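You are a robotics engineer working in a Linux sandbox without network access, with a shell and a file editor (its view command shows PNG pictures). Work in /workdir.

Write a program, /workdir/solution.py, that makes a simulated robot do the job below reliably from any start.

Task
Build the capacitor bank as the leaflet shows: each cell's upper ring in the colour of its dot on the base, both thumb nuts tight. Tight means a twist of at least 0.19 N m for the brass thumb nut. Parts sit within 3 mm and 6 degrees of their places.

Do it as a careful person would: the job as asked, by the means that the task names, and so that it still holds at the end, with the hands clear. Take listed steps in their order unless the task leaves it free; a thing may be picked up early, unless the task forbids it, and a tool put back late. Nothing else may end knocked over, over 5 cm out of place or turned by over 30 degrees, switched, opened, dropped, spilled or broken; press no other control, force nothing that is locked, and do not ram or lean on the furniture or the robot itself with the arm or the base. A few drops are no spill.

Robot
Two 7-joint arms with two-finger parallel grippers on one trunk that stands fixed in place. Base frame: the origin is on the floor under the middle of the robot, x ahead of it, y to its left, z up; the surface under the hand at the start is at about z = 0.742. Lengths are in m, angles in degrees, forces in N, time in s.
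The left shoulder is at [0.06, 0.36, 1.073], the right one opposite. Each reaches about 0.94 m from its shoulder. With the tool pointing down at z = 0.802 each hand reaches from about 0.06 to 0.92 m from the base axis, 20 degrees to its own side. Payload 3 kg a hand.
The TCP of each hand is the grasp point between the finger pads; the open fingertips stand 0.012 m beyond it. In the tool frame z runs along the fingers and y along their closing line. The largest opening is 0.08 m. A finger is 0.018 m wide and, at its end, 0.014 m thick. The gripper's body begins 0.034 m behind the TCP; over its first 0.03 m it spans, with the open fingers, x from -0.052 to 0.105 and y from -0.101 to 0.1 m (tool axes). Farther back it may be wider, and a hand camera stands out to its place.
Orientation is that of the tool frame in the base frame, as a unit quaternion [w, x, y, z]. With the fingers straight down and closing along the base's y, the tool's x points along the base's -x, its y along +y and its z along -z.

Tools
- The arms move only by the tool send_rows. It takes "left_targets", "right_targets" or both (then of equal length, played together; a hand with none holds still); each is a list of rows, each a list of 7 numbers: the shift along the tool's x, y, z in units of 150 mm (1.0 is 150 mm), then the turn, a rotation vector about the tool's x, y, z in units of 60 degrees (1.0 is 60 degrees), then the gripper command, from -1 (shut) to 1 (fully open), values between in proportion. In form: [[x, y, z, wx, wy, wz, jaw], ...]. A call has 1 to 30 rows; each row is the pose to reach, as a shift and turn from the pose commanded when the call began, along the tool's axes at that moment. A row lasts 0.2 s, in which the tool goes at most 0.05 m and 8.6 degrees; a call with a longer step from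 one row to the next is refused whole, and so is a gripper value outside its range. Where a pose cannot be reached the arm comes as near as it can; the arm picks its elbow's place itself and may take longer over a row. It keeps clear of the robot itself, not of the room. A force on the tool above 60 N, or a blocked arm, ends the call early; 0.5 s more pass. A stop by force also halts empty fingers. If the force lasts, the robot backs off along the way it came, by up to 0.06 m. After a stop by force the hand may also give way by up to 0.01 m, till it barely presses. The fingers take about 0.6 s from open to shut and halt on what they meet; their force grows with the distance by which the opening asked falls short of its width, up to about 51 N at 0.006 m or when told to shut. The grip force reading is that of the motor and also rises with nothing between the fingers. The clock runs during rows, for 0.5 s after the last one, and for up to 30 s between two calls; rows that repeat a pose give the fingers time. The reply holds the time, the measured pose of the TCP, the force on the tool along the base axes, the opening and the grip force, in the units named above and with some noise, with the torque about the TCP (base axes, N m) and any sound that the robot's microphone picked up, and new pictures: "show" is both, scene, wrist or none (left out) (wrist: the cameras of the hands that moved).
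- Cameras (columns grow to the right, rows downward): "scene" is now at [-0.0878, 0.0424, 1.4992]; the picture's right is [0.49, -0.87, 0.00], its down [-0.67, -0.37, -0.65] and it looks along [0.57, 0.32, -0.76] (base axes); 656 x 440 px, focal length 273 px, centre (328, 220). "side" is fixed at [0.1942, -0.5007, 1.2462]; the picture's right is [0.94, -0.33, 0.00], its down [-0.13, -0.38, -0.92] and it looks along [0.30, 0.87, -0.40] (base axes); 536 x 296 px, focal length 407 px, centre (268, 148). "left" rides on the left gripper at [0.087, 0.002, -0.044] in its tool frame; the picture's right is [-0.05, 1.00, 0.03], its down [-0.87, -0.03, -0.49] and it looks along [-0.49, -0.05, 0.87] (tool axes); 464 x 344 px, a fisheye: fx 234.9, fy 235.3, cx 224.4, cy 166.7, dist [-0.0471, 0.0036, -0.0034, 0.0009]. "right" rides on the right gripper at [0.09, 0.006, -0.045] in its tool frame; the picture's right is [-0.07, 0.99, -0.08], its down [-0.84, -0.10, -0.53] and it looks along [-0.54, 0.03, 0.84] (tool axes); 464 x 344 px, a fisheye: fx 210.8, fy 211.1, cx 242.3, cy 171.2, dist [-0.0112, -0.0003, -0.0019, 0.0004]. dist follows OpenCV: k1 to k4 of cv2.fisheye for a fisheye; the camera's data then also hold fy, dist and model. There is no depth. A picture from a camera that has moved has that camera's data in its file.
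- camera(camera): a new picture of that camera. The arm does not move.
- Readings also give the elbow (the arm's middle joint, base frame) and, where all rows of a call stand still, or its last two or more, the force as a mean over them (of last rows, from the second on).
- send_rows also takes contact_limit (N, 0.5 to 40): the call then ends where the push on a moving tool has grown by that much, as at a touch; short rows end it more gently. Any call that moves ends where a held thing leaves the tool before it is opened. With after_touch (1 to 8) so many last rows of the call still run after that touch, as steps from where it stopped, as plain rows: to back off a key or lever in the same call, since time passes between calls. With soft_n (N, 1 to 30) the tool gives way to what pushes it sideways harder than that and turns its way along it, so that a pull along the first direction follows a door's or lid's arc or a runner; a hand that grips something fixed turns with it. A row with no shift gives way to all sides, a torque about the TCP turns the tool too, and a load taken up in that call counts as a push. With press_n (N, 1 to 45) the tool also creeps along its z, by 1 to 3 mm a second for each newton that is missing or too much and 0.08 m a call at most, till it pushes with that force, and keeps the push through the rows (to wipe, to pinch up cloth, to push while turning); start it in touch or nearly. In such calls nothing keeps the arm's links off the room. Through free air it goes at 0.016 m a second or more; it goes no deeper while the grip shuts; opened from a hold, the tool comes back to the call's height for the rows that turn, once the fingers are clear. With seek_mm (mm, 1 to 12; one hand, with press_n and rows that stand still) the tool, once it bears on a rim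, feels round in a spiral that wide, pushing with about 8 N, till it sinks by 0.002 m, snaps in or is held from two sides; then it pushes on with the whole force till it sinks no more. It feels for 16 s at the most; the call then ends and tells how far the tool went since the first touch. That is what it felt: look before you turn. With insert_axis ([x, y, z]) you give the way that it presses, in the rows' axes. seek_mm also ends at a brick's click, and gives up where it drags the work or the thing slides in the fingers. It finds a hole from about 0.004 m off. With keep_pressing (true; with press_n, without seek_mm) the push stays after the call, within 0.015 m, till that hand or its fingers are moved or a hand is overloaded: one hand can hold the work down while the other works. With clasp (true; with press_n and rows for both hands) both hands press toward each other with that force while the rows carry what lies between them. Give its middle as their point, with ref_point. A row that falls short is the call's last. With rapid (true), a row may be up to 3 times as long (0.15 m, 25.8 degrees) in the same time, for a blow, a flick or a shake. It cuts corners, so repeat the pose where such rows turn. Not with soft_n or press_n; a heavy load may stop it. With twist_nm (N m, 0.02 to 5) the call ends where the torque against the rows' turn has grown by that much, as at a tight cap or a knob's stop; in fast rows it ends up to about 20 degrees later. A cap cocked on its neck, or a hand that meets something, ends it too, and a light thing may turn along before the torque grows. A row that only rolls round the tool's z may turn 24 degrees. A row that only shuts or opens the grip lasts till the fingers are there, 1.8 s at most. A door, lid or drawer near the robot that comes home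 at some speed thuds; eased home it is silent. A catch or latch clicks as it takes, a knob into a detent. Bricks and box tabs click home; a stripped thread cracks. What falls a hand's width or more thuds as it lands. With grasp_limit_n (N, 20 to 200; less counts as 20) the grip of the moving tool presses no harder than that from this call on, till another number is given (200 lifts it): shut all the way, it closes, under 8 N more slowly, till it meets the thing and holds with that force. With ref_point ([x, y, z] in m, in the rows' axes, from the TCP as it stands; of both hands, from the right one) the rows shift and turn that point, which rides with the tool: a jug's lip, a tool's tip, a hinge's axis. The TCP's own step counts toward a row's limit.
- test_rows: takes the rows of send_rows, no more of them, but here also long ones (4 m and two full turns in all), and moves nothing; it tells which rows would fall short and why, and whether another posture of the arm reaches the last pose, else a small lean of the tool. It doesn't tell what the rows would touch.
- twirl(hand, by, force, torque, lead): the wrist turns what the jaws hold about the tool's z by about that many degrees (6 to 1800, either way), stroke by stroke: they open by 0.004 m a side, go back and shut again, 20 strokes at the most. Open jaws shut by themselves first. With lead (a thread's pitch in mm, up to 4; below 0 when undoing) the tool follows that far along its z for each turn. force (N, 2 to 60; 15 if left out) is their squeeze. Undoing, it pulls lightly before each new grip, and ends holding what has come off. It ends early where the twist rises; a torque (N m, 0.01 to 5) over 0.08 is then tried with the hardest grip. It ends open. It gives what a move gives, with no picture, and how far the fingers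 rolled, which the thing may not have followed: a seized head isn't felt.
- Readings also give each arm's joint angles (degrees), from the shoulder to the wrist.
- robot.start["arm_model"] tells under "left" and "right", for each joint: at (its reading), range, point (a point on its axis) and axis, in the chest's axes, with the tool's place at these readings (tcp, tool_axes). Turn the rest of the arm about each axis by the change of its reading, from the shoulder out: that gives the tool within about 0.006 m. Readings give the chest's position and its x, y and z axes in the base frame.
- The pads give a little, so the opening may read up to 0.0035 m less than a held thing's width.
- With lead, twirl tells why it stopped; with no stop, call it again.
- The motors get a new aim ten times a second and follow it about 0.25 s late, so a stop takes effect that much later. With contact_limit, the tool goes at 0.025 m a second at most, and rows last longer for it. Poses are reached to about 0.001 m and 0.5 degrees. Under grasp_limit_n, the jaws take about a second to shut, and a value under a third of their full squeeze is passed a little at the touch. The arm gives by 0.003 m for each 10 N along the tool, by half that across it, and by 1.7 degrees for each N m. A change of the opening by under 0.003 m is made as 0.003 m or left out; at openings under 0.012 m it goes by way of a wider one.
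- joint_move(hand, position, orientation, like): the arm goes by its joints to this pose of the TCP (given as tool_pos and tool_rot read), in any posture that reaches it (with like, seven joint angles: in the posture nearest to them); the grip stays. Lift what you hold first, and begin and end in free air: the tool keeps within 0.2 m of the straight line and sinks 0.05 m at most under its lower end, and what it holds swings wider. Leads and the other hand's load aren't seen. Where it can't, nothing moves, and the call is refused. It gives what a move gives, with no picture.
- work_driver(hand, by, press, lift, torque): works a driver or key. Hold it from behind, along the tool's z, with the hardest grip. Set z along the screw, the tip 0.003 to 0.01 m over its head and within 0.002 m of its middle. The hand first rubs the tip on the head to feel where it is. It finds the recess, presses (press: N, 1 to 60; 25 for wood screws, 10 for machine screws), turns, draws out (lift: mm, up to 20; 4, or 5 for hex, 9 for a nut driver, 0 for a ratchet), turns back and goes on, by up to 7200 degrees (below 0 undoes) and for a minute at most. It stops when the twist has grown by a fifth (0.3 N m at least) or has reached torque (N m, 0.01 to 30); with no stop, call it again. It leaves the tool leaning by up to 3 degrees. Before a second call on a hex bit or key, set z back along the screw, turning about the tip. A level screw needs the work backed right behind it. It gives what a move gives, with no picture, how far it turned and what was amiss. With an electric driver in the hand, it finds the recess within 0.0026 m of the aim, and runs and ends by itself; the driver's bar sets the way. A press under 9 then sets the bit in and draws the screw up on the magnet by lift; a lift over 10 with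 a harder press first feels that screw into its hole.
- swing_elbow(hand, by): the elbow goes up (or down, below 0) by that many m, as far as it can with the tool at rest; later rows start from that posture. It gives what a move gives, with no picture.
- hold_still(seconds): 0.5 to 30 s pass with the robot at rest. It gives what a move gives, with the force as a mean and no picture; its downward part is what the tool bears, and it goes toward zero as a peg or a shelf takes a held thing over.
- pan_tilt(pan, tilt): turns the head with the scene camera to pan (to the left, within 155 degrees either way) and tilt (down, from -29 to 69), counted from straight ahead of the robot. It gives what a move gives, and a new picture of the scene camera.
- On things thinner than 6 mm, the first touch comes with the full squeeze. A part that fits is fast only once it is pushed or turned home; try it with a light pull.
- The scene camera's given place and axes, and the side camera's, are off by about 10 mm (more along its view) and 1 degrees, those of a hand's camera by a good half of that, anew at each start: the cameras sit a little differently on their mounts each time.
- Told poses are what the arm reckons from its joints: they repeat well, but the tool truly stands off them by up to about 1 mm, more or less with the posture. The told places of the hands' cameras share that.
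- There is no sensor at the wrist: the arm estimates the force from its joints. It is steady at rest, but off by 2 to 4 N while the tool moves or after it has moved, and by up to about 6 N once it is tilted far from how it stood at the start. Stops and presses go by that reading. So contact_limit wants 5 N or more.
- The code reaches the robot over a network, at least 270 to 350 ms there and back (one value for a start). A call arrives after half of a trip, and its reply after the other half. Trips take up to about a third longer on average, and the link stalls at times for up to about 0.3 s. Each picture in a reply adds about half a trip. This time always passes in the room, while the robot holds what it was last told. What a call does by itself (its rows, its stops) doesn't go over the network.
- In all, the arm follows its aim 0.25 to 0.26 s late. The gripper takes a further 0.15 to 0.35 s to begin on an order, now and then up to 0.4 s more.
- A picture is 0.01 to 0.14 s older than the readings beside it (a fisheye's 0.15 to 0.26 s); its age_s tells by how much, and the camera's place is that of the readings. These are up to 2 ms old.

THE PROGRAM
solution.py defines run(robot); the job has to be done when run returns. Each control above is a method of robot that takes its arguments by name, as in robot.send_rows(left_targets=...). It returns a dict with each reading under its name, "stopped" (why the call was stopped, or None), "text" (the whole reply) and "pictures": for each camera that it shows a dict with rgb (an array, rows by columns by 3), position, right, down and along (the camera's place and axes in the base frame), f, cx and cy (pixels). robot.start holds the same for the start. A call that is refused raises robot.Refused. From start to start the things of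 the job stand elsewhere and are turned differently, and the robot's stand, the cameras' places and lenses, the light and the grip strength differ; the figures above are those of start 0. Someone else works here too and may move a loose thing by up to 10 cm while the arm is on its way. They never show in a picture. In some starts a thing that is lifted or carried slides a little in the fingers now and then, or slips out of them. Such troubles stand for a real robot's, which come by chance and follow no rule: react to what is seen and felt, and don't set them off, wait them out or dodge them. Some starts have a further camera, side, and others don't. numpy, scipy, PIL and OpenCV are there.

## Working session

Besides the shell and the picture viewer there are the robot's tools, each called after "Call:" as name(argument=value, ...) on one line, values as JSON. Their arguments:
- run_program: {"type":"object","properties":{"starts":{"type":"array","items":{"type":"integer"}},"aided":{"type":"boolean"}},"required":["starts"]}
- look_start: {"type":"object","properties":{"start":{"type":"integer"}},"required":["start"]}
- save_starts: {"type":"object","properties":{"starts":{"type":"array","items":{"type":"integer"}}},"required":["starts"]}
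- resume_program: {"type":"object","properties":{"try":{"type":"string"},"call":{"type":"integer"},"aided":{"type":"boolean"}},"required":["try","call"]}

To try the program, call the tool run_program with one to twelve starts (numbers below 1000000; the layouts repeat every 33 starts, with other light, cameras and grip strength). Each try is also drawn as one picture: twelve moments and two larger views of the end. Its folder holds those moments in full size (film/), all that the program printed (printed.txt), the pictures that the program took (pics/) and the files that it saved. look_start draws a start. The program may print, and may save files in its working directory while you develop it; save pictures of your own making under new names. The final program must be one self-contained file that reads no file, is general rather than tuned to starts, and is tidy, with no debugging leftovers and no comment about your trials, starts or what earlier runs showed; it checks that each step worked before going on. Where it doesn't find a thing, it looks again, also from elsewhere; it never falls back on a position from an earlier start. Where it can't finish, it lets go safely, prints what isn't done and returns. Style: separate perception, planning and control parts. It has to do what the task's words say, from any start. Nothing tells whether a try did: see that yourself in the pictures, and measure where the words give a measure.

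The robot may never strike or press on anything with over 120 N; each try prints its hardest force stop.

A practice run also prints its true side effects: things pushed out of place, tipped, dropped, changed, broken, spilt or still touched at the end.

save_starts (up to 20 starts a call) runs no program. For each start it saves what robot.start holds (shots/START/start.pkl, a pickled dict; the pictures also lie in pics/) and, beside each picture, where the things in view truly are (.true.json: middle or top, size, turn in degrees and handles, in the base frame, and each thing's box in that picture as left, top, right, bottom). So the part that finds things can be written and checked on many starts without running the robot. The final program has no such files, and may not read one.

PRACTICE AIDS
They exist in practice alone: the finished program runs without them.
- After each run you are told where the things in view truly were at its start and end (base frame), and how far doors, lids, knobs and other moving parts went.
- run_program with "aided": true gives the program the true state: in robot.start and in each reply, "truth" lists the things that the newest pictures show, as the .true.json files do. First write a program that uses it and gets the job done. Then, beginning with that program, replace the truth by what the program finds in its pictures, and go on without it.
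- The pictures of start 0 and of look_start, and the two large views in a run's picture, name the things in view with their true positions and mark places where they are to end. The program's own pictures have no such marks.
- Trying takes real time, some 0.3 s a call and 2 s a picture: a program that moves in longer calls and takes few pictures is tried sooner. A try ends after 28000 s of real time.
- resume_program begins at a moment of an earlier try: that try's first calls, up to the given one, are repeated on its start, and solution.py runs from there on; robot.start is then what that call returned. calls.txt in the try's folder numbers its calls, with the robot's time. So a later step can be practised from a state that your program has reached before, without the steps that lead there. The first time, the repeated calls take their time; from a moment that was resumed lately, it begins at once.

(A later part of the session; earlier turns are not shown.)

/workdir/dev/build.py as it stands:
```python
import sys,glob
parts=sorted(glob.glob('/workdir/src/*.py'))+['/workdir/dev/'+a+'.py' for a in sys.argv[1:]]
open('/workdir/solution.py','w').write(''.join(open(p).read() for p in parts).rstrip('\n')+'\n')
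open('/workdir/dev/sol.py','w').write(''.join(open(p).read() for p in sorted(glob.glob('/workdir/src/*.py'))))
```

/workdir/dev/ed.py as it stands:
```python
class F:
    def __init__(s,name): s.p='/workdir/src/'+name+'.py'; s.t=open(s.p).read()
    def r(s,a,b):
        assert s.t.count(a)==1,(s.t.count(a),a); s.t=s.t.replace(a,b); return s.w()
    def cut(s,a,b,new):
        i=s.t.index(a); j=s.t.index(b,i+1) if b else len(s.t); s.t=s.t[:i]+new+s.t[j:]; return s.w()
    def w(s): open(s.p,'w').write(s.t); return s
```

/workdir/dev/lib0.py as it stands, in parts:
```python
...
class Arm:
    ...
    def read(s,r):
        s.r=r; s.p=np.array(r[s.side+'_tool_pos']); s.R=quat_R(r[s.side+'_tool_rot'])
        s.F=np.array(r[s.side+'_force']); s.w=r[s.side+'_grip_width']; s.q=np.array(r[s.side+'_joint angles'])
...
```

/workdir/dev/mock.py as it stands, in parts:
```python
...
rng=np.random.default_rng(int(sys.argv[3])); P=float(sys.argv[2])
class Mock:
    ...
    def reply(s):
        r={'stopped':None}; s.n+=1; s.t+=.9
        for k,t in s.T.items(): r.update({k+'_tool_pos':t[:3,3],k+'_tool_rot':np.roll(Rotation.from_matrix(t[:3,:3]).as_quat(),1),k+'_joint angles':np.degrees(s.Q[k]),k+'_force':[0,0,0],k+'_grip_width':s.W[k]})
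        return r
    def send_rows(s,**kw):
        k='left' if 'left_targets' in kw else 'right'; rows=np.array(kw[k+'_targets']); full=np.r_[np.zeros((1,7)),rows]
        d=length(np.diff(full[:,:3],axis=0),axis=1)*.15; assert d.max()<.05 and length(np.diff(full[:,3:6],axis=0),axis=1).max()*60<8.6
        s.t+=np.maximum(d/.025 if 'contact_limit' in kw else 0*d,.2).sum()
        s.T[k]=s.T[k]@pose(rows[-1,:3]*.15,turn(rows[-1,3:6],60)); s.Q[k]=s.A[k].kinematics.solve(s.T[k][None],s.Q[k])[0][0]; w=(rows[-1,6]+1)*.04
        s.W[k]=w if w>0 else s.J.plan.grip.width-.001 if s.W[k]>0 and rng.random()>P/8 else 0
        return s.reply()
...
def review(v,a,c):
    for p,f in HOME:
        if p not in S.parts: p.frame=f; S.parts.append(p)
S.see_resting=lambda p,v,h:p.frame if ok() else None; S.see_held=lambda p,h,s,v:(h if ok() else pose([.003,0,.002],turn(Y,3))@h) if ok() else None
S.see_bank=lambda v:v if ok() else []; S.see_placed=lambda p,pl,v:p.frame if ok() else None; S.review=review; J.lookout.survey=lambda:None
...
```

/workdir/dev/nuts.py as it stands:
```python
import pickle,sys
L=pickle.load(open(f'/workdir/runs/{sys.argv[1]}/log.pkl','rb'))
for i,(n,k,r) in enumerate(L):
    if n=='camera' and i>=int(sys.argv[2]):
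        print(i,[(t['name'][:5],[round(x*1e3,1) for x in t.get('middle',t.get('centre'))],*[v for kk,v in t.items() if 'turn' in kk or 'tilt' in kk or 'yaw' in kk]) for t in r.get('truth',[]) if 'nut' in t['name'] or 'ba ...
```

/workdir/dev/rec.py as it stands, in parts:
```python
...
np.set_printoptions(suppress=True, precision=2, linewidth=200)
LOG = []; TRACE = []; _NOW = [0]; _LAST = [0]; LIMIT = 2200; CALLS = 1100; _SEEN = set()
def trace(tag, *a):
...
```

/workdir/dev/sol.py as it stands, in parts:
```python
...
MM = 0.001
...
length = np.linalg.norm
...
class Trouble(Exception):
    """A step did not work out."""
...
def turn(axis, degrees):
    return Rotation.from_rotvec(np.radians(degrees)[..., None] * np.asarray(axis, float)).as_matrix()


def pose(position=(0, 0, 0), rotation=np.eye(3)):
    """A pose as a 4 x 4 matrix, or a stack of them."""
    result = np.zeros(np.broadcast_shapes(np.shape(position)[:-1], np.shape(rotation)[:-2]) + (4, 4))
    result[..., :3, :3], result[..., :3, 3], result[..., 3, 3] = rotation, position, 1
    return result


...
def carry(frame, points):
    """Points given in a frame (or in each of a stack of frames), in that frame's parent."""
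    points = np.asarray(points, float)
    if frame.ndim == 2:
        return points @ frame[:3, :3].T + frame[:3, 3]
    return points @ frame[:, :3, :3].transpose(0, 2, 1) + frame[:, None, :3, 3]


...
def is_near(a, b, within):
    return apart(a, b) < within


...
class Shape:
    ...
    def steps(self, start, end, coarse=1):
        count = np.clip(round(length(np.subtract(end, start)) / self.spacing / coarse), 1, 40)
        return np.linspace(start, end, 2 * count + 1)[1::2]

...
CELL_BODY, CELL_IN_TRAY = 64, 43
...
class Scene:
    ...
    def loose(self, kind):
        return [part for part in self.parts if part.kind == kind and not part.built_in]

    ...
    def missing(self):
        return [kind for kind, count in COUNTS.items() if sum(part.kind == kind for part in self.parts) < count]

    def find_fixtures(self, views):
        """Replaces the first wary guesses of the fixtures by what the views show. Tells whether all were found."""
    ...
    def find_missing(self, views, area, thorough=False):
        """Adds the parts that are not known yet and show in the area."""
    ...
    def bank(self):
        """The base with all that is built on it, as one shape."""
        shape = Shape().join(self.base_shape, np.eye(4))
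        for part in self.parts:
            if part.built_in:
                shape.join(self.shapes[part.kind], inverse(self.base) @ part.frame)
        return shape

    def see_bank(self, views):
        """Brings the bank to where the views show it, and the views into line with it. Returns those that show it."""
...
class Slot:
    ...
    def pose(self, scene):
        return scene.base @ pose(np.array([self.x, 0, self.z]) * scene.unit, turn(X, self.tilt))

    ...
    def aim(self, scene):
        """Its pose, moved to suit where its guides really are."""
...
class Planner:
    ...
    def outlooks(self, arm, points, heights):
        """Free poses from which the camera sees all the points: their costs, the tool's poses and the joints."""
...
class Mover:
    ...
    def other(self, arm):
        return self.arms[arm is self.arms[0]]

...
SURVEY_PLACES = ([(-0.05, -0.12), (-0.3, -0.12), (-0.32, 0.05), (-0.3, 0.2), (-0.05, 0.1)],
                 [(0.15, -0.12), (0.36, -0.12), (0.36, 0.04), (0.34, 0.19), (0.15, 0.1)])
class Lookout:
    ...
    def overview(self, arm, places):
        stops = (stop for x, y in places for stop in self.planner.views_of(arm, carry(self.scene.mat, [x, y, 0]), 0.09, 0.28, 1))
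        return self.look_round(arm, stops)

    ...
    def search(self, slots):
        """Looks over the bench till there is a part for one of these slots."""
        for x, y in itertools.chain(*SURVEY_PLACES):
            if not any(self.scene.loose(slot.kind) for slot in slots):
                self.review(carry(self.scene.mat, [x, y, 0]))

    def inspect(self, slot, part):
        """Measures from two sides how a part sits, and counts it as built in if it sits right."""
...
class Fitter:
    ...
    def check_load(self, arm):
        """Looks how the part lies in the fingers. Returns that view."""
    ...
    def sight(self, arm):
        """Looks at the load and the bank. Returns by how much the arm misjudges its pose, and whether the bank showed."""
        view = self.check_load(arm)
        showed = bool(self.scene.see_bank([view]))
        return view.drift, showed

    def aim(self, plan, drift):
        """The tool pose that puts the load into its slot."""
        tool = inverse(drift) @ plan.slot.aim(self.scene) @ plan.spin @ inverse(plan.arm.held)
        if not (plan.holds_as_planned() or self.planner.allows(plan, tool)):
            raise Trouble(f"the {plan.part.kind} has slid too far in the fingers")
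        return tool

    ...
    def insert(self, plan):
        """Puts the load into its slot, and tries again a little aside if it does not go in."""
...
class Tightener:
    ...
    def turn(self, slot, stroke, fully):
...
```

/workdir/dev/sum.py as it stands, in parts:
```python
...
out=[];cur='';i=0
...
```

View /workdir/v/m.png

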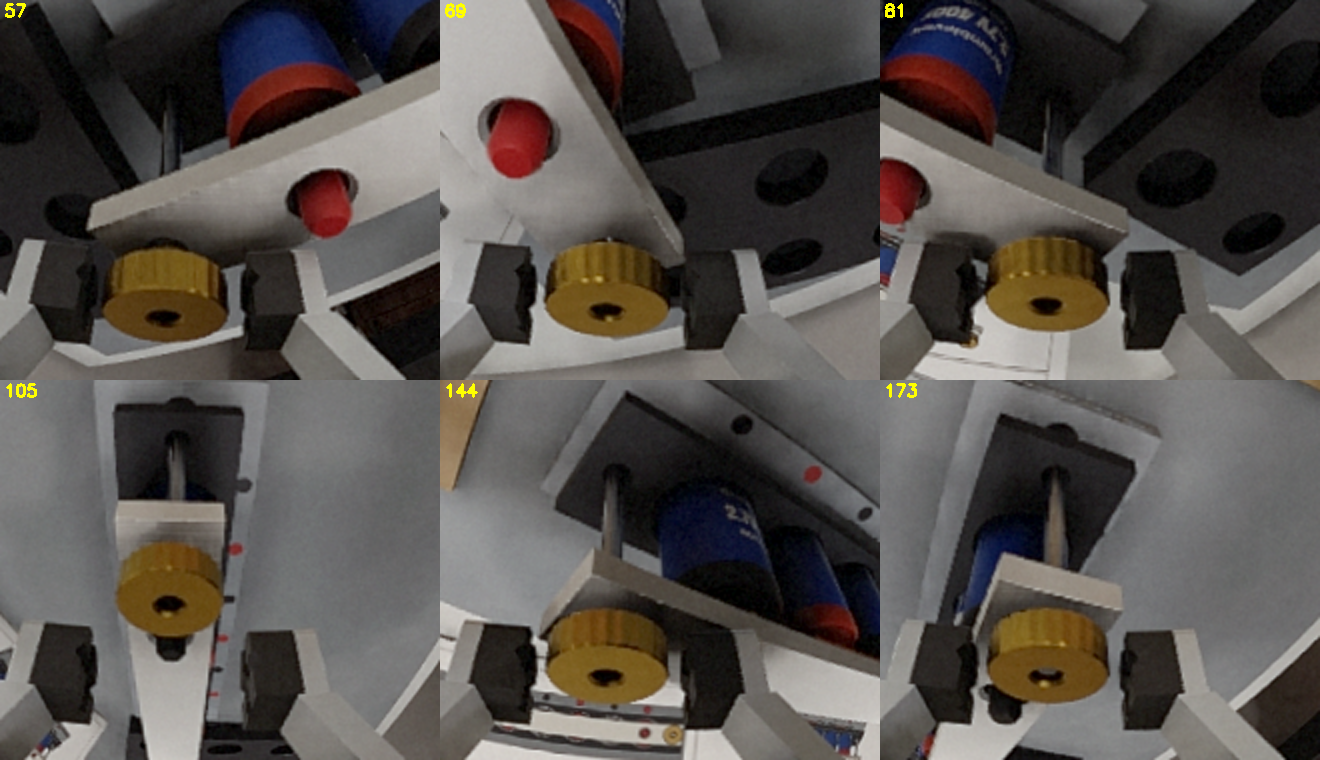

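```bash
cd /workdir && cat > /tmp/e4.py <<'E'
import sys; sys.path.insert(0,'/workdir/dev')
from ed import F
f=F('i_move')
f.cut("        for arm, places in itertools.islice(","        scene.add_board()",'''        furnished = False
        for arm, places in itertools.islice(itertools.cycle(zip(self.arms, SURVEY_PLACES)), 1, 5):
            views += self.overview(arm, places)
            furnished, scene.parts = furnished or scene.find_fixtures(views), []
            scene.find_missing(views, scene.area)
            if furnished and not scene.missing():
                break
''')
f.cut("    def search(","    def inspect(",'''    def search(self, slots):
        """Looks over the bench till there is a part for one of these slots."""
        for x, y in itertools.chain(*SURVEY_PLACES * 2):
            if any(self.scene.loose(slot.kind) for slot in slots):
                return
            self.review(carry(self.scene.mat, [x, y, 0]))
        raise Trouble(f"no {slots[0].kind} is to be found")

''')
f=F('e_find')
f.r('''    def add_board(self):''','''    def tray_places(self):
        """The poses of cells that stand in the tray's holes, either way up."""
        tray, height = self.fixtures["tray"], self.bench + CELL_IN_TRAY * self.unit
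        return [pose([*carry(tray.frame, [x, y, 0])[:2], height], turn(X, tilt)) for x, y, _ in tray.holes for tilt in (0, 180)]

    def add_board(self):''')
f.r("hints = [hint.frame for hint in self.hints if hint.kind == kind]","hints = [hint.frame for hint in self.hints if hint.kind == kind] + self.tray_places() * (kind == \"cell\")")
f.r("            if support > 0.5:\n                seen.append","            if support > (0.35 if is_near(frame, self.base, 2 * MM) else 0.5):\n                seen.append")
F('g_plan').cut('''        tray = scene.fixtures["tray"]
        for x, y, _ in tray.holes if''',"    def outlooks(",'''        for place in scene.tray_places() if part.kind == "cell" else []:
            if all(length((other.frame - place)[:2, 3]) > 0.058 for other in scene.parts if other is not part):
                yield place

''')
f=F('j_job')
f.cut("    def sight(","    def aim(",'''    def sight(self, plan, overhead=True):
        """Looks at the load and the bank. Returns by how much the arm misjudges its pose."""
        view, hidden = self.check_load(plan.arm), overhead and plan.slot.kind == "bar"
        if not (self.scene.see_bank([view]) or hidden or plan.tries):  # after a trouble, the other hand has seen it
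            raise Trouble("the bank is not where it was")
        return view.drift

''')
f.cut("        drift, showed = self.sight(arm)","        if slot.kind == \"bar\":","        drift = self.sight(plan, overhead=False)\n")
f.t=f.t.replace("self.sight(arm)[0]","self.sight(plan)"); f.w()
f.r("""            self.lookout.search(slots)
            self.plan = None
""","""            self.plan = None
""")
f.r("""            trace("state", self)
            try:
                self.advance""","""            self.lookout.search(slots)
            trace("state", self)
            try:
                self.advance""")
E
python3 /tmp/e4.py; sed -i 's/LIMIT = 2200; CALLS = 1100/LIMIT = 2800; CALLS = 1300/' dev/rec.py; python3 dev/build.py; 
python3 - <<'E'
import re
t=open('/workdir/dev/mock.py').read()
t=t.replace("k+'_force':[0,0,0],","k+'_force':[0,0,0],k+'_moment':[0,0,rng.uniform(0,.6)*(s.W[k]<.029)],").replace("lambda p,v,h:p.frame if ok() else None; S.see_held","lambda p,v:p.frame if ok() else None; S.see_nut=lambda p,s,v:p.frame if ok() else None; S.see_held").replace(".max()*60<8.6",".max()*60<(24 if d.max()<1e-6 else 8.6)").replace("s.W[k]=w if w>0 else","s.W[k]=.025*S.scale if w<.026*S.scale and all(x.part for x in J.steps[-1]) else w if w>0 else")
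open('/workdir/dev/mock.py','w').write(t)
E
export OMP_NUM_THREADS=1 OPENBLAS_NUM_THREADS=1; (timeout 500 python3 dev/mock.py 0 0.03 1 > /tmp/r1.txt 2>&1 & timeout 500 python3 dev/tfind.py 8 12; wait); tail -22 /tmp/r1.txt
```

```text
009_start24 True 0.476 2.5 11.1
    ba 0.67, fr 0.63, ce 0.48 ![-1. -0.  1.] 177, ce 0.43 ![-1. -0.  0.] 180, ce 0.42, li 0.47 ![0. 0. 3.] 18, li 0.45, nu 0.64, re 0.63, bl 0.56 | miss [] | rest [(0.1, 'cell'), (0.06, 'cell')]
left hand: cell to cell 2
left hand: cell to cell 4
left hand: cell to cell 6
left hand: link to upper link 1
trouble: the link has slipped
trouble: the link has slipped
left hand: link to upper link 1
left hand: link to upper link 2
left hand: black post to black post
left hand: red post to red post
left hand: bar to clamp bar
left hand: nut to left thumb nut
left hand: nut to a free spot
left hand: nut to right thumb nut
left hand: turning the right thumb nut
trouble: the right thumb nut is not where it was
left hand: turning the right thumb nut
left hand: turning the left thumb nut
left hand: turning the right thumb nut
left hand: turning the left thumb nut
the bank is built
734 calls 1365 s
```

```bash
cd /workdir && python3 dev/build.py exp4 rec && df -h /workdir | tail -1
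```

```text
/dev/vda        252G  5.5G   76G   7% /
```

Call:
run_program(starts=[22,23,25,27,29,31,32,34,35,37], aided=true)

```text
start 22: the program ran to its end; ended at 1555 s after 760 calls; force stops 0; side effects: none; picture: runs/019_start22/film.png
truly, at the start (base frame, m): blue cell middle [0.67, 0.266, 0.761], turned -133.0 degrees; blue cell middle [0.531, 0.452, 0.788], turned 124.0 degrees; blue cell middle [0.585, 0.543, 0.788], turned -94.0 degrees; blue cell middle [0.659, 0.372, 0.761], turned 85.0 degrees; blue cell middle [0.409, 0.379, 0.761], turned 48.0 degrees; blue cell middle [0.678, 0.491, 0.788], turned 77.0 degrees; copper link middle [0.475, -0.128, 0.759], turned -92.0 degrees; copper link middle [0.517, -0.112, 0.759], turned 107.0 degrees; copper link middle [0.569, -0.098, 0.759], turned 90.0 degrees; copper link middle [0.613, -0.076, 0.759], turned -72.0 degrees; copper link middle [0.664, -0.066, 0.759], turned -74.0 degrees; cell frame middle [0.47, 0.148, 0.747], turned -82.0 degrees; clamp bar middle [0.402, 0.123, 0.747], turned -79.0 degrees; red terminal post middle [0.739, 0.118, 0.754], turned 134.0 degrees; black terminal post middle [0.724, 0.063, 0.754], turned 108.0 degrees; brass thumb nut middle [0.799, -0.13, 0.75], turned -42.0 degrees
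truly, at the end (base frame, m): blue cell middle [0.608, 0.122, 0.8], turned -168.0 degrees; blue cell middle [0.583, 0.252, 0.8], turned 97.0 degrees; blue cell middle [0.617, 0.078, 0.8], turned 159.0 degrees; blue cell middle [0.591, 0.21, 0.8], turned -38.0 degrees; blue cell middle [0.575, 0.297, 0.8], turned -147.0 degrees; blue cell middle [0.6, 0.165, 0.8], turned 50.0 degrees; copper link middle [0.604, 0.144, 0.839], turned -79.0 degrees; copper link middle [0.587, 0.231, 0.839], turned 102.0 degrees; copper link middle [0.595, 0.187, 0.761], turned 101.0 degrees; copper link middle [0.613, 0.1, 0.761], turned -79.0 degrees; copper link middle [0.579, 0.275, 0.761], turned -79.0 degrees; cell frame middle [0.596, 0.187, 0.779], turned -79.0 degrees; clamp bar middle [0.528, 0.153, 0.758], turned -79.0 degrees; red terminal post middle [0.575, 0.297, 0.847], turned 146.0 degrees; black terminal post middle [0.618, 0.078, 0.847], turned -99.0 degrees; brass thumb nut middle [0.799, -0.13, 0.75], turned -42.0 degrees
not done: clamp bar, left thumb nut, right thumb nut, tightening the left thumb nut, tightening the right thumb nut
cpu 304.1

start 23: the program ran to its end; ended at 1481 s after 679 calls; force stops 0; side effects: none; picture: runs/019_start23/film.png
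truly, at the start (base frame, m): blue cell middle [0.525, 0.455, 0.761], turned -83.0 degrees; blue cell middle [0.598, 0.333, 0.789], turned 105.0 degrees; blue cell middle [0.687, 0.393, 0.789], turned -25.0 degrees; blue cell middle [0.84, 0.3, 0.761], turned -138.0 degrees; blue cell middle [0.763, 0.456, 0.761], turned -165.0 degrees; blue cell middle [0.75, 0.306, 0.789], turned -136.0 degrees; copper link middle [0.474, -0.179, 0.76], turned -81.0 degrees; copper link middle [0.526, -0.172, 0.76], turned -74.0 degrees; copper link middle [0.58, -0.177, 0.76], turned -83.0 degrees; copper link middle [0.63, -0.166, 0.76], turned 98.0 degrees; copper link middle [0.682, -0.161, 0.76], turned 106.0 degrees; cell frame middle [0.548, 0.102, 0.747], turned -103.0 degrees; clamp bar middle [0.46, 0.123, 0.747], turned -100.0 degrees; red terminal post middle [0.715, -0.295, 0.754], turned 75.0 degrees; black terminal post middle [0.716, 0.009, 0.754], turned -75.0 degrees; brass thumb nut middle [0.416, -0.13, 0.749], turned 154.0 degrees
truly, at the end (base frame, m): blue cell middle [0.678, 0.188, 0.8], turned -134.0 degrees; blue cell middle [0.625, -0.033, 0.8], turned -122.0 degrees; blue cell middle [0.667, 0.143, 0.8], turned -91.0 degrees; blue cell middle [0.657, 0.099, 0.8], turned 168.0 degrees; blue cell middle [0.635, 0.011, 0.8], turned -1.0 degrees; blue cell middle [0.646, 0.055, 0.8], turned 167.0 degrees; copper link middle [0.651, 0.078, 0.761], turned -103.0 degrees; copper link middle [0.63, -0.011, 0.761], turned -103.0 degrees; copper link middle [0.672, 0.166, 0.761], turned 77.0 degrees; copper link middle [0.641, 0.033, 0.84], turned 76.0 degrees; copper link middle [0.662, 0.121, 0.84], turned 77.0 degrees; cell frame middle [0.651, 0.077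, 0.779], turned -103.0 degrees; clamp bar middle [0.46, 0.123, 0.747], turned -100.0 degrees; red terminal post middle [0.678, 0.188, 0.849], turned -177.0 degrees; black terminal post middle [0.716, 0.009, 0.754], turned -75.0 degrees; brass thumb nut middle [0.416, -0.13, 0.749], turned 154.0 degrees
not done: black post, clamp bar, left thumb nut, right thumb nut, tightening the left thumb nut, tightening the right thumb nut
cpu 291.0

start 25: the program ran to its end; ended at 1728 s after 778 calls; force stops 0; side effects: none; picture: runs/019_start25/film.png
truly, at the start (base frame, m): blue cell middle [0.763, 0.63, 0.762], turned -113.0 degrees; blue cell middle [0.469, 0.485, 0.786], turned 23.0 degrees; blue cell middle [0.529, 0.558, 0.786], turned 96.0 degrees; blue cell middle [0.392, 0.483, 0.762], turned -25.0 degrees; blue cell middle [0.708, 0.266, 0.762], turned 19.0 degrees; blue cell middle [0.603, 0.5, 0.786], turned 17.0 degrees; copper link middle [0.543, -0.064, 0.762], turned 79.0 degrees; copper link middle [0.602, -0.048, 0.762], turned -91.0 degrees; copper link middle [0.652, -0.037, 0.762], turned 104.0 degrees; copper link middle [0.705, -0.031, 0.762], turned -52.0 degrees; copper link middle [0.765, -0.018, 0.762], turned -86.0 degrees; cell frame middle [0.525, 0.247, 0.75], turned -82.0 degrees; clamp bar middle [0.425, 0.25, 0.75], turned -83.0 degrees; red terminal post middle [0.475, -0.057, 0.756], turned 150.0 degrees; black terminal post middle [0.836, -0.076, 0.756], turned -102.0 degrees; brass thumb nut middle [0.739, 0.184, 0.752], turned -75.0 degrees
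truly, at the end (base frame, m): blue cell middle [0.627, 0.191, 0.796], turned 180.0 degrees; blue cell middle [0.634, 0.153, 0.797], turned 150.0 degrees; blue cell middle [0.606, 0.308, 0.796], turned 95.0 degrees; blue cell middle [0.612, 0.269, 0.796], turned -157.0 degrees; blue cell middle [0.598, 0.347, 0.796], turned -120.0 degrees; blue cell middle [0.62, 0.23, 0.796], turned 22.0 degrees; copper link middle [0.609, 0.288, 0.831], turned 100.0 degrees; copper link middle [0.616, 0.25, 0.762], turned -80.0 degrees; copper link middle [0.624, 0.211, 0.831], turned 101.0 degrees; copper link middle [0.631, 0.172, 0.762], turned -80.0 degrees; copper link middle [0.602, 0.327, 0.762], turned 100.0 degrees; cell frame middle [0.616, 0.25, 0.778], turned -80.0 degrees; clamp bar middle [0.615, 0.249, 0.838], turned -80.0 degrees; red terminal post middle [0.597, 0.347, 0.838], turned -91.0 degrees; black terminal post middle [0.634, 0.153, 0.839], turned 79.0 degrees; brass thumb nut middle [0.592, 0.381, 0.847], turned -156.0 degrees
the bank is built
cpu 229.0

start 27: the program ran to its end; ended at 1468 s after 689 calls; force stops 0; side effects: bank bar was dropped, not set down; picture: runs/019_start27/film.png
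truly, at the start (base frame, m): blue cell middle [0.884, 0.351, 0.766], turned -73.0 degrees; blue cell middle [0.62, 0.276, 0.792], turned 18.0 degrees; blue cell middle [0.685, 0.358, 0.792], turned -18.0 degrees; blue cell middle [0.517, 0.322, 0.766], turned 70.0 degrees; blue cell middle [0.666, 0.451, 0.766], turned -79.0 degrees; blue cell middle [0.769, 0.295, 0.792], turned 49.0 degrees; copper link middle [0.51, -0.225, 0.765], turned -111.0 degrees; copper link middle [0.571, -0.209, 0.765], turned 90.0 degrees; copper link middle [0.618, -0.197, 0.765], turned -68.0 degrees; copper link middle [0.674, -0.187, 0.765], turned -65.0 degrees; copper link middle [0.728, -0.174, 0.765], turned 84.0 degrees; cell frame middle [0.55, 0.055, 0.752], turned -97.0 degrees; clamp bar middle [0.486, 0.07, 0.752], turned -96.0 degrees; red terminal post middle [0.828, -0.24, 0.759], turned 20.0 degrees; black terminal post middle [0.72, -0.08, 0.759], turned -143.0 degrees; brass thumb nut middle [0.506, -0.304, 0.754], turned 3.0 degrees
truly, at the end (base frame, m): blue cell middle [0.659, -0.014, 0.804], turned 161.0 degrees; blue cell middle [0.682, 0.115, 0.804], turned -23.0 degrees; blue cell middle [0.667, 0.029, 0.804], turned -66.0 degrees; blue cell middle [0.674, 0.072, 0.804], turned 147.0 degrees; blue cell middle [0.69, 0.158, 0.804], turned -111.0 degrees; blue cell middle [0.652, -0.057, 0.804], turned -2.0 degrees; copper link middle [0.679, 0.093, 0.842], turned -100.0 degrees; copper link middle [0.671, 0.05, 0.765], turned 80.0 degrees; copper link middle [0.655, -0.036, 0.765], turned -100.0 degrees; copper link middle [0.663, 0.008, 0.842], turned -100.0 degrees; copper link middle [0.686, 0.137, 0.765], turned 80.0 degrees; cell frame middle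 [0.671, 0.05, 0.784], turned -100.0 degrees; clamp bar middle [0.606, 0.073, 0.752], turned -98.0 degrees; red terminal post middle [0.69, 0.158, 0.851], turned -172.0 degrees; black terminal post middle [0.652, -0.057, 0.851], turned 86.0 degrees; brass thumb nut middle [0.506, -0.304, 0.754], turned 3.0 degrees
not done: clamp bar, left thumb nut, right thumb nut, tightening the left thumb nut, tightening the right thumb nut
cpu 300.8

start 29: the program ran to its end; ended at 1843 s after 826 calls; force stops 0; side effects: none; picture: runs/019_start29/film.png
truly, at the start (base frame, m): blue cell middle [0.628, 0.484, 0.765], turned -157.0 degrees; blue cell middle [0.504, 0.289, 0.79], turned -81.0 degrees; blue cell middle [0.575, 0.355, 0.79], turned 125.0 degrees; blue cell middle [0.685, 0.139, 0.765], turned 157.0 degrees; blue cell middle [0.478, 0.476, 0.765], turned 108.0 degrees; blue cell middle [0.643, 0.286, 0.79], turned 113.0 degrees; copper link middle [0.427, -0.136, 0.765], turned -126.0 degrees; copper link middle [0.483, -0.156, 0.765], turned 60.0 degrees; copper link middle [0.534, -0.169, 0.765], turned -101.0 degrees; copper link middle [0.58, -0.186, 0.765], turned -126.0 degrees; copper link middle [0.64, -0.198, 0.765], turned 79.0 degrees; cell frame middle [0.495, 0.089, 0.753], turned -100.0 degrees; clamp bar middle [0.402, 0.12, 0.753], turned -91.0 degrees; red terminal post middle [0.722, 0.087, 0.759], turned -80.0 degrees; black terminal post middle [0.486, -0.258, 0.759], turned -140.0 degrees; brass thumb nut middle [0.379, -0.304, 0.755], turned 14.0 degrees
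truly, at the end (base frame, m): blue cell middle [0.6, 0.179, 0.801], turned -13.0 degrees; blue cell middle [0.593, -0.023, 0.801], turned 56.0 degrees; blue cell middle [0.599, 0.139, 0.801], turned -66.0 degrees; blue cell middle [0.597, 0.098, 0.801], turned -52.0 degrees; blue cell middle [0.594, 0.016, 0.801], turned -47.0 degrees; blue cell middle [0.596, 0.057, 0.801], turned 135.0 degrees; copper link middle [0.596, 0.077, 0.765], turned -92.0 degrees; copper link middle [0.598, 0.119, 0.836], turned 87.0 degrees; copper link middle [0.595, 0.037, 0.836], turned -92.0 degrees; copper link middle [0.6, 0.159, 0.765], turned -92.0 degrees; copper link middle [0.593, -0.003, 0.765], turned 88.0 degrees; cell frame middle [0.597, 0.078, 0.782], turned -92.0 degrees; clamp bar middle [0.595, 0.077, 0.843], turned -92.0 degrees; red terminal post middle [0.6, 0.179, 0.844], turned -81.0 degrees; black terminal post middle [0.593, -0.023, 0.844], turned -85.0 degrees; brass thumb nut middle [0.602, 0.214, 0.853], turned 96.0 degrees
the bank is built
cpu 305.6

start 31: the program ran to its end; ended at 1964 s after 896 calls; force stops 0; side effects: none; picture: runs/019_start31/film.png
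truly, at the start (base frame, m): blue cell middle [0.591, 0.168, 0.76], turned -8.0 degrees; blue cell middle [0.413, 0.317, 0.784], turned -136.0 degrees; blue cell middle [0.496, 0.36, 0.784], turned 136.0 degrees; blue cell middle [0.659, 0.43, 0.76], turned 4.0 degrees; blue cell middle [0.317, 0.329, 0.76], turned 133.0 degrees; blue cell middle [0.541, 0.278, 0.784], turned 62.0 degrees; copper link middle [0.332, -0.093, 0.76], turned 62.0 degrees; copper link middle [0.38, -0.11, 0.76], turned -129.0 degrees; copper link middle [0.436, -0.132, 0.76], turned 83.0 degrees; copper link middle [0.48, -0.154, 0.76], turned -99.0 degrees; copper link middle [0.522, -0.167, 0.76], turned -118.0 degrees; cell frame middle [0.39, 0.099, 0.748], turned -84.0 degrees; clamp bar middle [0.318, 0.127, 0.748], turned -91.0 degrees; red terminal post middle [0.665, -0.232, 0.754], turned 27.0 degrees; black terminal post middle [0.382, -0.242, 0.754], turned -27.0 degrees; brass thumb nut middle [0.733, -0.2, 0.75], turned -96.0 degrees
truly, at the end (base frame, m): blue cell middle [0.493, 0.094, 0.794], turned -10.0 degrees; blue cell middle [0.515, -0.021, 0.794], turned 14.0 degrees; blue cell middle [0.487, 0.133, 0.794], turned -172.0 degrees; blue cell middle [0.48, 0.172, 0.794], turned -67.0 degrees; blue cell middle [0.508, 0.017, 0.794], turned -5.0 degrees; blue cell middle [0.501, 0.056, 0.794], turned 122.0 degrees; copper link middle [0.49, 0.113, 0.828], turned 99.0 degrees; copper link middle [0.483, 0.152, 0.76], turned 100.0 degrees; copper link middle [0.497, 0.076, 0.76], turned 100.0 degrees; copper link middle [0.505, 0.037, 0.829], turned -80.0 degrees; copper link middle [0.511, -0.002, 0.76], turned -80.0 degrees; cell frame middle [0.497, 0.075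, 0.776], turned -80.0 degrees; clamp bar middle [0.496, 0.075, 0.835], turned 100.0 degrees; red terminal post middle [0.48, 0.172, 0.836], turned -39.0 degrees; black terminal post middle [0.515, -0.021, 0.836], turned 131.0 degrees; brass thumb nut middle [0.52, -0.055, 0.845], turned 69.0 degrees
the bank is built
cpu 305.2

start 32: the program ran to its end; ended at 1183 s after 534 calls; force stops 0; side effects: bank link1 is still touched; picture: runs/019_start32/film.png
truly, at the start (base frame, m): blue cell middle [0.406, 0.53, 0.755], turned -112.0 degrees; blue cell middle [0.5, 0.36, 0.781], turned -73.0 degrees; blue cell middle [0.541, 0.452, 0.781], turned -103.0 degrees; blue cell middle [0.401, 0.339, 0.755], turned -9.0 degrees; blue cell middle [0.388, 0.438, 0.755], turned -146.0 degrees; blue cell middle [0.634, 0.414, 0.781], turned 98.0 degrees; copper link middle [0.482, -0.083, 0.754], turned 114.0 degrees; copper link middle [0.536, -0.074, 0.754], turned -106.0 degrees; copper link middle [0.586, -0.074, 0.754], turned -94.0 degrees; copper link middle [0.644, -0.072, 0.754], turned -95.0 degrees; copper link middle [0.698, -0.073, 0.754], turned -82.0 degrees; cell frame middle [0.494, 0.153, 0.743], turned -73.0 degrees; clamp bar middle [0.401, 0.129, 0.742], turned 104.0 degrees; red terminal post middle [0.617, -0.194, 0.749], turned -88.0 degrees; black terminal post middle [0.757, -0.121, 0.749], turned -3.0 degrees; brass thumb nut middle [0.826, -0.174, 0.745], turned 33.0 degrees
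truly, at the end (base frame, m): blue cell middle [0.591, 0.188, 0.792], turned 29.0 degrees; blue cell middle [0.635, 0.07, 0.792], turned 79.0 degrees; blue cell middle [0.576, 0.228, 0.792], turned -151.0 degrees; blue cell middle [0.62, 0.109, 0.792], turned 51.0 degrees; blue cell middle [0.562, 0.267, 0.792], turned -48.0 degrees; blue cell middle [0.606, 0.148, 0.792], turned 88.0 degrees; copper link middle [0.598, 0.168, 0.755], turned 110.0 degrees; copper link middle [0.349, 0.375, 1.538], turned -7.0 degrees; copper link middle [0.627, 0.089, 0.755], turned 110.0 degrees; copper link middle [0.569, 0.248, 0.755], turned -70.0 degrees; copper link middle [0.584, 0.208, 0.829], turned -69.0 degrees; cell frame middle [0.598, 0.168, 0.773], turned -70.0 degrees; clamp bar middle [0.401, 0.129, 0.742], turned 104.0 degrees; red terminal post middle [0.617, -0.194, 0.749], turned -88.0 degrees; black terminal post middle [0.757, -0.121, 0.749], turned -3.0 degrees; brass thumb nut middle [0.826, -0.174, 0.745], turned 33.0 degrees
not done: upper link 2, red post, black post, clamp bar, left thumb nut, right thumb nut, tightening the left thumb nut, tightening the right thumb nut
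cpu 237.8

start 34: the program ran to its end; ended at 1386 s after 636 calls; force stops 0; side effects: none; picture: runs/019_start34/film.png
truly, at the start (base frame, m): blue cell middle [0.833, 0.329, 0.747], turned -127.0 degrees; blue cell middle [0.59, 0.248, 0.771], turned 171.0 degrees; blue cell middle [0.651, 0.322, 0.771], turned 172.0 degrees; blue cell middle [0.608, 0.421, 0.747], turned -142.0 degrees; blue cell middle [0.72, 0.421, 0.747], turned 130.0 degrees; blue cell middle [0.726, 0.263, 0.771], turned 14.0 degrees; copper link middle [0.443, -0.171, 0.747], turned -104.0 degrees; copper link middle [0.488, -0.185, 0.747], turned -104.0 degrees; copper link middle [0.534, -0.201, 0.747], turned 81.0 degrees; copper link middle [0.586, -0.21, 0.747], turned -82.0 degrees; copper link middle [0.626, -0.22, 0.747], turned 97.0 degrees; cell frame middle [0.481, 0.064, 0.735], turned 73.0 degrees; clamp bar middle [0.546, 0.04, 0.734], turned 79.0 degrees; red terminal post middle [0.698, -0.058, 0.741], turned -80.0 degrees; black terminal post middle [0.717, -0.271, 0.741], turned 12.0 degrees; brass thumb nut middle [0.452, -0.302, 0.736], turned -117.0 degrees
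truly, at the end (base frame, m): blue cell middle [0.619, -0.039, 0.782], turned 26.0 degrees; blue cell middle [0.651, 0.078, 0.782], turned -22.0 degrees; blue cell middle [0.63, 0.0, 0.782], turned 136.0 degrees; blue cell middle [0.64, 0.039, 0.782], turned 25.0 degrees; blue cell middle [0.662, 0.116, 0.782], turned -162.0 degrees; blue cell middle [0.608, -0.077, 0.782], turned 141.0 degrees; copper link middle [0.614, -0.058, 0.746], turned -105.0 degrees; copper link middle [0.656, 0.096, 0.746], turned -106.0 degrees; copper link middle [0.635, 0.019, 0.746], turned 75.0 degrees; copper link middle [0.625, -0.019, 0.817], turned -107.0 degrees; copper link middle [0.646, 0.058, 0.817], turned 73.0 degrees; cell frame middle [0.635, 0.02, 0.763], turned 74.0 degrees; clamp bar middle [0.546, 0.04, 0.734], turned 79.0 degrees; red terminal post middle [0.663, 0.116, 0.824], turned 127.0 degrees; black terminal post middle [0.609, -0.077, 0.824], turned -179.0 degrees; brass thumb nut middle [0.452, -0.302, 0.736], turned -117.0 degrees
not done: clamp bar, left thumb nut, right thumb nut, tightening the left thumb nut, tightening the right thumb nut
cpu 288.4

start 35: the program ran to its end; ended at 1632 s after 774 calls; force stops 0; side effects: none; picture: runs/019_start35/film.png
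truly, at the start (base frame, m): blue cell middle [0.748, 0.158, 0.755], turned -118.0 degrees; blue cell middle [0.629, 0.38, 0.779], turned -121.0 degrees; blue cell middle [0.722, 0.396, 0.779], turned 174.0 degrees; blue cell middle [0.528, 0.344, 0.755], turned 127.0 degrees; blue cell middle [0.748, 0.019, 0.755], turned -8.0 degrees; blue cell middle [0.74, 0.303, 0.779], turned 149.0 degrees; copper link middle [0.483, -0.152, 0.757], turned 82.0 degrees; copper link middle [0.536, -0.163, 0.757], turned 87.0 degrees; copper link middle [0.573, -0.181, 0.757], turned 77.0 degrees; copper link middle [0.62, -0.19, 0.757], turned -94.0 degrees; copper link middle [0.669, -0.204, 0.757], turned 89.0 degrees; cell frame middle [0.537, 0.066, 0.743], turned -108.0 degrees; clamp bar middle [0.448, 0.09, 0.743], turned 78.0 degrees; red terminal post middle [0.752, -0.297, 0.75], turned -44.0 degrees; black terminal post middle [0.51, -0.292, 0.75], turned 128.0 degrees; brass thumb nut middle [0.418, -0.145, 0.745], turned -151.0 degrees
truly, at the end (base frame, m): blue cell middle [0.648, 0.131, 0.79], turned -174.0 degrees; blue cell middle [0.616, 0.017, 0.79], turned -11.0 degrees; blue cell middle [0.658, 0.169, 0.79], turned 66.0 degrees; blue cell middle [0.626, 0.055, 0.79], turned 15.0 degrees; blue cell middle [0.669, 0.207, 0.79], turned -135.0 degrees; blue cell middle [0.637, 0.093, 0.79], turned -102.0 degrees; copper link middle [0.642, 0.112, 0.755], turned 74.0 degrees; copper link middle [0.621, 0.036, 0.755], turned 75.0 degrees; copper link middle [0.653, 0.15, 0.824], turned 74.0 degrees; copper link middle [0.632, 0.074, 0.824], turned -106.0 degrees; copper link middle [0.664, 0.187, 0.755], turned 74.0 degrees; cell frame middle [0.642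, 0.112, 0.772], turned -106.0 degrees; clamp bar middle [0.641, 0.112, 0.831], turned 74.0 degrees; red terminal post middle [0.669, 0.207, 0.832], turned 109.0 degrees; black terminal post middle [0.616, 0.017, 0.832], turned 69.0 degrees; brass thumb nut middle [0.678, 0.24, 0.84], turned 58.0 degrees
the bank is built
cpu 224.1

start 37: the program ran to its end; ended at 1494 s after 712 calls; force stops 0; side effects: none; picture: runs/019_start37/film.png
truly, at the start (base frame, m): blue cell middle [0.526, 0.438, 0.756], turned 45.0 degrees; blue cell middle [0.546, 0.273, 0.782], turned -158.0 degrees; blue cell middle [0.616, 0.348, 0.782], turned -18.0 degrees; blue cell middle [0.706, 0.439, 0.756], turned 48.0 degrees; blue cell middle [0.456, 0.334, 0.756], turned 173.0 degrees; blue cell middle [0.693, 0.279, 0.782], turned 173.0 degrees; copper link middle [0.4, -0.187, 0.755], turned 80.0 degrees; copper link middle [0.462, -0.189, 0.755], turned -103.0 degrees; copper link middle [0.513, -0.198, 0.755], turned -89.0 degrees; copper link middle [0.572, -0.2, 0.755], turned -130.0 degrees; copper link middle [0.624, -0.207, 0.755], turned 77.0 degrees; cell frame middle [0.488, 0.053, 0.743], turned -99.0 degrees; clamp bar middle [0.41, 0.07, 0.742], turned -105.0 degrees; red terminal post middle [0.689, -0.382, 0.749], turned 103.0 degrees; black terminal post middle [0.712, -0.225, 0.749], turned 81.0 degrees; brass thumb nut middle [0.4, -0.308, 0.745], turned 106.0 degrees
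truly, at the end (base frame, m): blue cell middle [0.607, 0.151, 0.794], turned -81.0 degrees; blue cell middle [0.586, -0.063, 0.794], turned -21.0 degrees; blue cell middle [0.603, 0.109, 0.794], turned -20.0 degrees; blue cell middle [0.599, 0.066, 0.794], turned 161.0 degrees; blue cell middle [0.591, -0.02, 0.794], turned 25.0 degrees; blue cell middle [0.595, 0.023, 0.794], turned -167.0 degrees; copper link middle [0.593, 0.001, 0.832], turned 84.0 degrees; copper link middle [0.605, 0.13, 0.756], turned -96.0 degrees; copper link middle [0.588, -0.042, 0.756], turned -96.0 degrees; copper link middle [0.597, 0.044, 0.756], turned 84.0 degrees; copper link middle [0.602, 0.088, 0.832], turned 85.0 degrees; cell frame middle [0.597, 0.044, 0.774], turned -96.0 degrees; clamp bar middle [0.51, 0.046, 0.742], turned -96.0 degrees; red terminal post middle [0.607, 0.152, 0.84], turned -164.0 degrees; black terminal post middle [0.587, -0.064, 0.84], turned -163.0 degrees; brass thumb nut middle [0.4, -0.308, 0.745], turned 106.0 degrees
not done: clamp bar, left thumb nut, right thumb nut, tightening the left thumb nut, tightening the right thumb nut
cpu 289.9
```

```bash
cd /workdir; cp -r src v/src_019; for r in 25 29 31 35; do echo "== $r"; python3 dev/sum.py 019_start$r | grep -E "\*\*|firm|seek|KEY" | sed 's/ hand: turning the//g; s/ thumb nut//g' | cut -c1-1100; done
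```

```text
== 25
== 29
== 31
== 35Traceback (most recent call last):
  File "/workdir/dev/sum.py", line 11, in <module>
    if ' hand: ' in l and not l.startswith('trouble'): out.append(cur); cur=f"{i} {l[0].upper()} {l.split(' to ')[1].replace('lower link ','LL').replace('upper link ','UL') if 'free' not in l else l.split(': ')[1].replace(' to a free spot','>free')}"
                                                                                                  ~~~~~~~~~~~~~~~^^^
IndexError: list index out of range
Traceback (most recent call last):
  File "/workdir/dev/sum.py", line 11, in <module>
    if ' hand: ' in l and not l.startswith('trouble'): out.append(cur); cur=f"{i} {l[0].upper()} {l.split(' to ')[1].replace('lower link ','LL').replace('upper link ','UL') if 'free' not in l else l.split(': ')[1].replace(' to a free spot','>free')}"
                                                                                                  ~~~~~~~~~~~~~~~^^^
IndexError: list index out of range
Traceback (most recent call last):
  File "/workdir/dev/sum.py", line 11, in <module>
    if ' hand: ' in l and not l.startswith('trouble'): out.append(cur); cur=f"{i} {l[0].upper()} {l.split(' to ')[1].replace('lower link ','LL').replace('upper link ','UL') if 'free' not in l else l.split(': ')[1].replace(' to a free spot','>free')}"
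                                                                                                  ~~~~~~~~~~~~~~~^^^
IndexError: list index out of range
Traceback (most recent call last):
  File "/workdir/dev/sum.py", line 11, in <module>
    if ' hand: ' in l and not l.startswith('trouble'): out.append(cur); cur=f"{i} {l[0].upper()} {l.split(' to ')[1].replace('lower link ','LL').replace('upper link ','UL') if 'free' not in l else l.split(': ')[1].replace(' to a free spot','>free')}"
                                                                                                  ~~~~~~~~~~~~~~~^^^
IndexError: list index out of range
```

```bash
cd /workdir && for r in 22 27 34 37; do echo "== $r"; python3 dev/sum.py 019_start$r | grep -E "\*\*|firm|KEY" | cut -c1-330 | head -5; done
```

```text
== 22
449 L clamp bar c0.2 0/0 s[1.7 19.5 2.1] s![4.5 19.6 0.2] s![7.5 19.6 0.3] s[4 17.7 1.6] s[7 10.8 0.1] s[2.4 10.7 0.2] s[1.6 0.2 0.1] **493 clamp bar is not to be seen in its place** | giving up: no bar is to be found | not done: clamp bar, left thumb nut, right thumb nut, tightening the left thumb nut, tightening the right thum
== 27
427 R red post c0.2 8/8 **427 red post is not where it was**
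493 R clamp bar c0.2 0/0 s![4.9 19.6 0.2] s![4.9 19.7 0.2] s[2 10.3 0.1] s[0.8 0.8 0.3] **522 clamp bar is not to be seen in its place** **522 no bar can be brought into its place** **522 no bar can be brought into its place** **522 no bar can be brought into its place** **522 no bar can be brought into its place** **522 no bar 
== 34
454 R black post c0.0 0/0 s[0.5 0.4 0.1] =[0.8 0 0] **479 no bar can be brought into its place** **479 no bar can be brought into its place** **479 no bar can be brought into its place** **479 no bar can be brought into its place** **479 no bar can be brought into its place** **479 no bar can be brought into its place** **479 no
== 37
444 R black post c3.3 32/32 **444 black post is not where it was**
488 L clamp bar c0.6 0/0 s![4.6 19.4 0.2] s![2.4 19.4 0.2] s![8.2 19.4 0.5] s![7.5 19.6 0.3] s![6.4 19.3 0.6] s![7.3 18.8 2.5] s[4.4 9.7 0.2] s[6.1 0.1 0.6] s[2.1 9.3 0.3] s[4.1 0.5 0.4] **545 clamp bar is not to be seen in its place** **545 no bar can be brought into its place** **545 no bar can be brought into its place** **54
```

```bash
cd /workdir && python3 - <<'E'
t=open('dev/sum.py').read()
t=t.replace("    if ' hand: ' in l and","    if l==last: continue\n    last=l\n    if 'turning' in l: out.append(cur); cur=f'{i} {l[0].upper()} turn {l.split()[4]}'\n    elif l.startswith('firm'): cur+=' f('+l[5:]+')'\n    elif ' hand: ' in l and").replace("i=0\n","i=0;last=''\n",1)
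open('dev/sum.py','w').write(t)
E
for r in 25 29 31 35; do echo "== $r"; python3 dev/sum.py 019_start$r | grep -E "\*\*|turn|seek|KEY|bar" | cut -c1-500; python3 dev/nuts.py 019_start$r 600 | tail -8 | sed "s/('clamp'[^)]*),//; s/'brass', //g" | awk 'NR%4==3||NR%4==0'; done
```

```text
== 25
259 R cell 1 c3.5 45/45 s[0.6 2.9 0.3] | send_rows STOP stopped in row 3 (right hand): it sank and bears again, or is held from two sides seek[-2 0 0] s[1.5 0.4 0.7] =[1.2 0 0]
468 L clamp bar c1.3 0/0 s[0.1 7.9 0.2] s[0.1 0.4 0.3] =[0.5 0 0.2]
520 L nut>free c2.7 20/20 **520 nut is not where it was**
578 L turn right
578 L turn left f(-0.10 -0.05 120.0) f(-0.07 -0.03 120.1) f(-0.07 0.00 120.4) f(0.30 0.10 120.0) f(0.09 0.39 119.9)
689 L turn right f(0.13 0.08 120.0) f(0.01 0.29 120.1) f(0.55 0.59 119.9)
724 L turn left f(0.55 0.42 10.0) | probe [-0.1 0.51 0.39 0.02 0.55 0.5 0.31 0.69 0.57 0.33] 0.09 55.0 | probe [0.09 0.27 0.17 0.75 0.5 -0.01 0.54 0.59 0.15 0.27] 0.01 55.1 | the bank is built | cpu 229.0
744 [ ([592.0, 381.0, 847.0], -155.0, 0)]
756 [ ([592.0, 381.0, 847.0], -156.0, 0)]
764 [ ([592.0, 381.0, 847.0], -156.0, 0)]
776 [ ([592.0, 381.0, 847.0], -156.0, 0)]
== 29
115 L LL3 c1.3 10/10 s![1 3.6 0.2] | send_rows STOP stopped in row 3 (left hand): it sank and bears again, or is held from two sides seek[-2 2 -4] s[0.6 -0.3 0.2] =[0.8 0 0.2]
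477 L clamp bar c0.2 0/0 s[0.9 7.9 0.1] s[1 0.8 0.4] =[1.2 0 0.2]
553 R turn right
553 R turn left | send_rows REFUSED row 1 steps farther than a row can; nothing moved **615 send_rows was refused: row 1 steps farther than **
615 L turn left f(0.04 -0.02 120.0) f(0.08 -0.08 119.9) f(-0.07 -0.13 119.9) f(0.18 0.11 120.1) f(0.02 -0.02 120.0) f(-0.04 -0.01 120.1) f(-0.07 -0.01 120.1) f(0.47 0.35 100.1)
713 L turn right f(-0.14 -0.22 119.9) f(-0.02 0.02 119.8) f(0.11 0.09 120.3) f(0.34 0.19 120.2) f(0.49 0.24 60.0) f(0.39 0.33 120.2)
772 L turn left f(0.47 0.41 10.1) | probe [-0.35 0.11 0.02 -0.04 0.01 0.19 -0.04 -0.19 0.17 -0.08] -0.22 42.9 | probe [-0.2 0.24 -0.11 -0.34 0.28 0.14 -0.1 -0.36 0.17 0.12] -0.17 42.8 | the bank is built | cpu 305.6
792 [ ([602.0, 214.0, 853.0], 96.0, 0)]
804 [ ([602.0, 214.0, 853.0], 96.0, 0)]
812 [ ([602.0, 214.0, 853.0], 96.0, 0)]
824 [ ([602.0, 214.0, 853.0], 96.0, 0)]
== 31
99 R LL1 c1.6 10/10 s![1 3.9 0.3] seek[2 -9 -4] s[0.9 0.2 0.2] =[0.8 0 0.6]
429 R black post c0.4 8/8 **429 black post is not where it was**
472 R clamp bar c0.6 0/0 s![6.2 17.3 0.2] s![6.3 17.6 0.5] s![7.2 17.6 0.5] s![1.7 17.7 0.5] s![6.3 17.5 0.5] s[5.4 20.6 3.8] s![2.3 16.8 0.4] s[4.2 21 3.8] **525 clamp bar does not go in** | joint_move REFUSED it found no way there; nothing moved c2.9 0/6 s[0.3 7.8 0.3] s[0.1 0.1 0.3] =[0.7 0 0.1]
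585 R nut>free c7.9 30/30 **585 there is no clear way for arm**
640 R turn right
640 R turn left f(-0.29 -0.02 119.9) f(-0.02 0.04 120.1) | send_rows REFUSED row 1 steps farther than a row can; nothing moved **726 send_rows was refused: row 1 steps farther than **
726 L turn left f(-0.08 0.01 119.9) f(0.17 0.11 119.8) f(0.31 0.36 120.2)
774 L turn right f(0.14 0.17 120.1) | send_rows REFUSED row 1 steps farther than a row can; nothing moved **793 send_rows was refused: row 1 steps farther than **
793 R turn right f(0.18 0.19 119.8) f(0.24 0.08 119.8) f(0.53 0.46 19.9)
836 R turn left f(0.15 0.39 119.9) | probe [-0.18 0.27 -0.01 0.08 0.18 0.07 0.08 0.38 0.06 0.05] -0.09 34.6 | probe [0.1 0.22 0.33 0.35 0.26 0.07 0.41 0.31 0.11 0.32] -0.07 35.2 | the bank is built | cpu 305.2
862 [ ([521.0, -55.0, 845.0], 69.0, 0)]
874 [ ([521.0, -54.0, 845.0], 69.0, 0)]
882 [ ([521.0, -54.0, 845.0], 69.0, 0)]
894 [ ([520.0, -55.0, 845.0], 69.0, 0)]
== 35
0 R LL2 c0.2 0/0 s![0.7 3.3 0.3] seek[-1 2 -3] s[5.2 0.3 1.2] =[0.6 0 0.1]
362 R UL1 c0.6 0/0 s[0.5 0.1 0.3] **379 upper link 1 is not to be seen in its place** =[0.5 0 0.2]
478 R clamp bar c0.2 0/0 s[0.5 7.5 0.4] s[0.3 0.4 0.4] =[0.5 0 0.2]
554 L turn right
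554 L turn left f(0.07 0.00 120.0) f(0.14 0.15 119.8) f(0.04 0.04 120.1) f(-0.10 -0.03 120.0) f(-0.17 -0.12 119.7) f(0.16 0.02 120.2) f(0.26 -0.01 119.8) f(-0.12 0.05 120.0) f(0.26 0.26 120.1) f(0.49 0.54 20.1)
713 L turn right f(-0.16 0.04 119.8) f(0.17 0.08 119.8) f(0.44 0.68 120.0)
748 L turn left f(0.71 0.79 10.1) | send_rows REFUSED row 1 steps farther than a row can; nothing moved | giving up: send_rows was refused: row 1 steps farther than a row can; nothing moved | joint_move STOP stopped (left hand): the held thing left the tool KEY heard: thud **774 left arm stopped on its way: stopped (left hand)** | the bank is built | cpu 224.1
720 [ ([674.0, 177.0, 840.0], 74.0, 0)]
753 [ ([675.0, 177.0, 840.0], 74.0, 0)]
766 [ ([675.0, 177.0, 840.0], 66.0, 0)]
768 [ ([675.0, 177.0, 840.0], 66.0, 0)]
```

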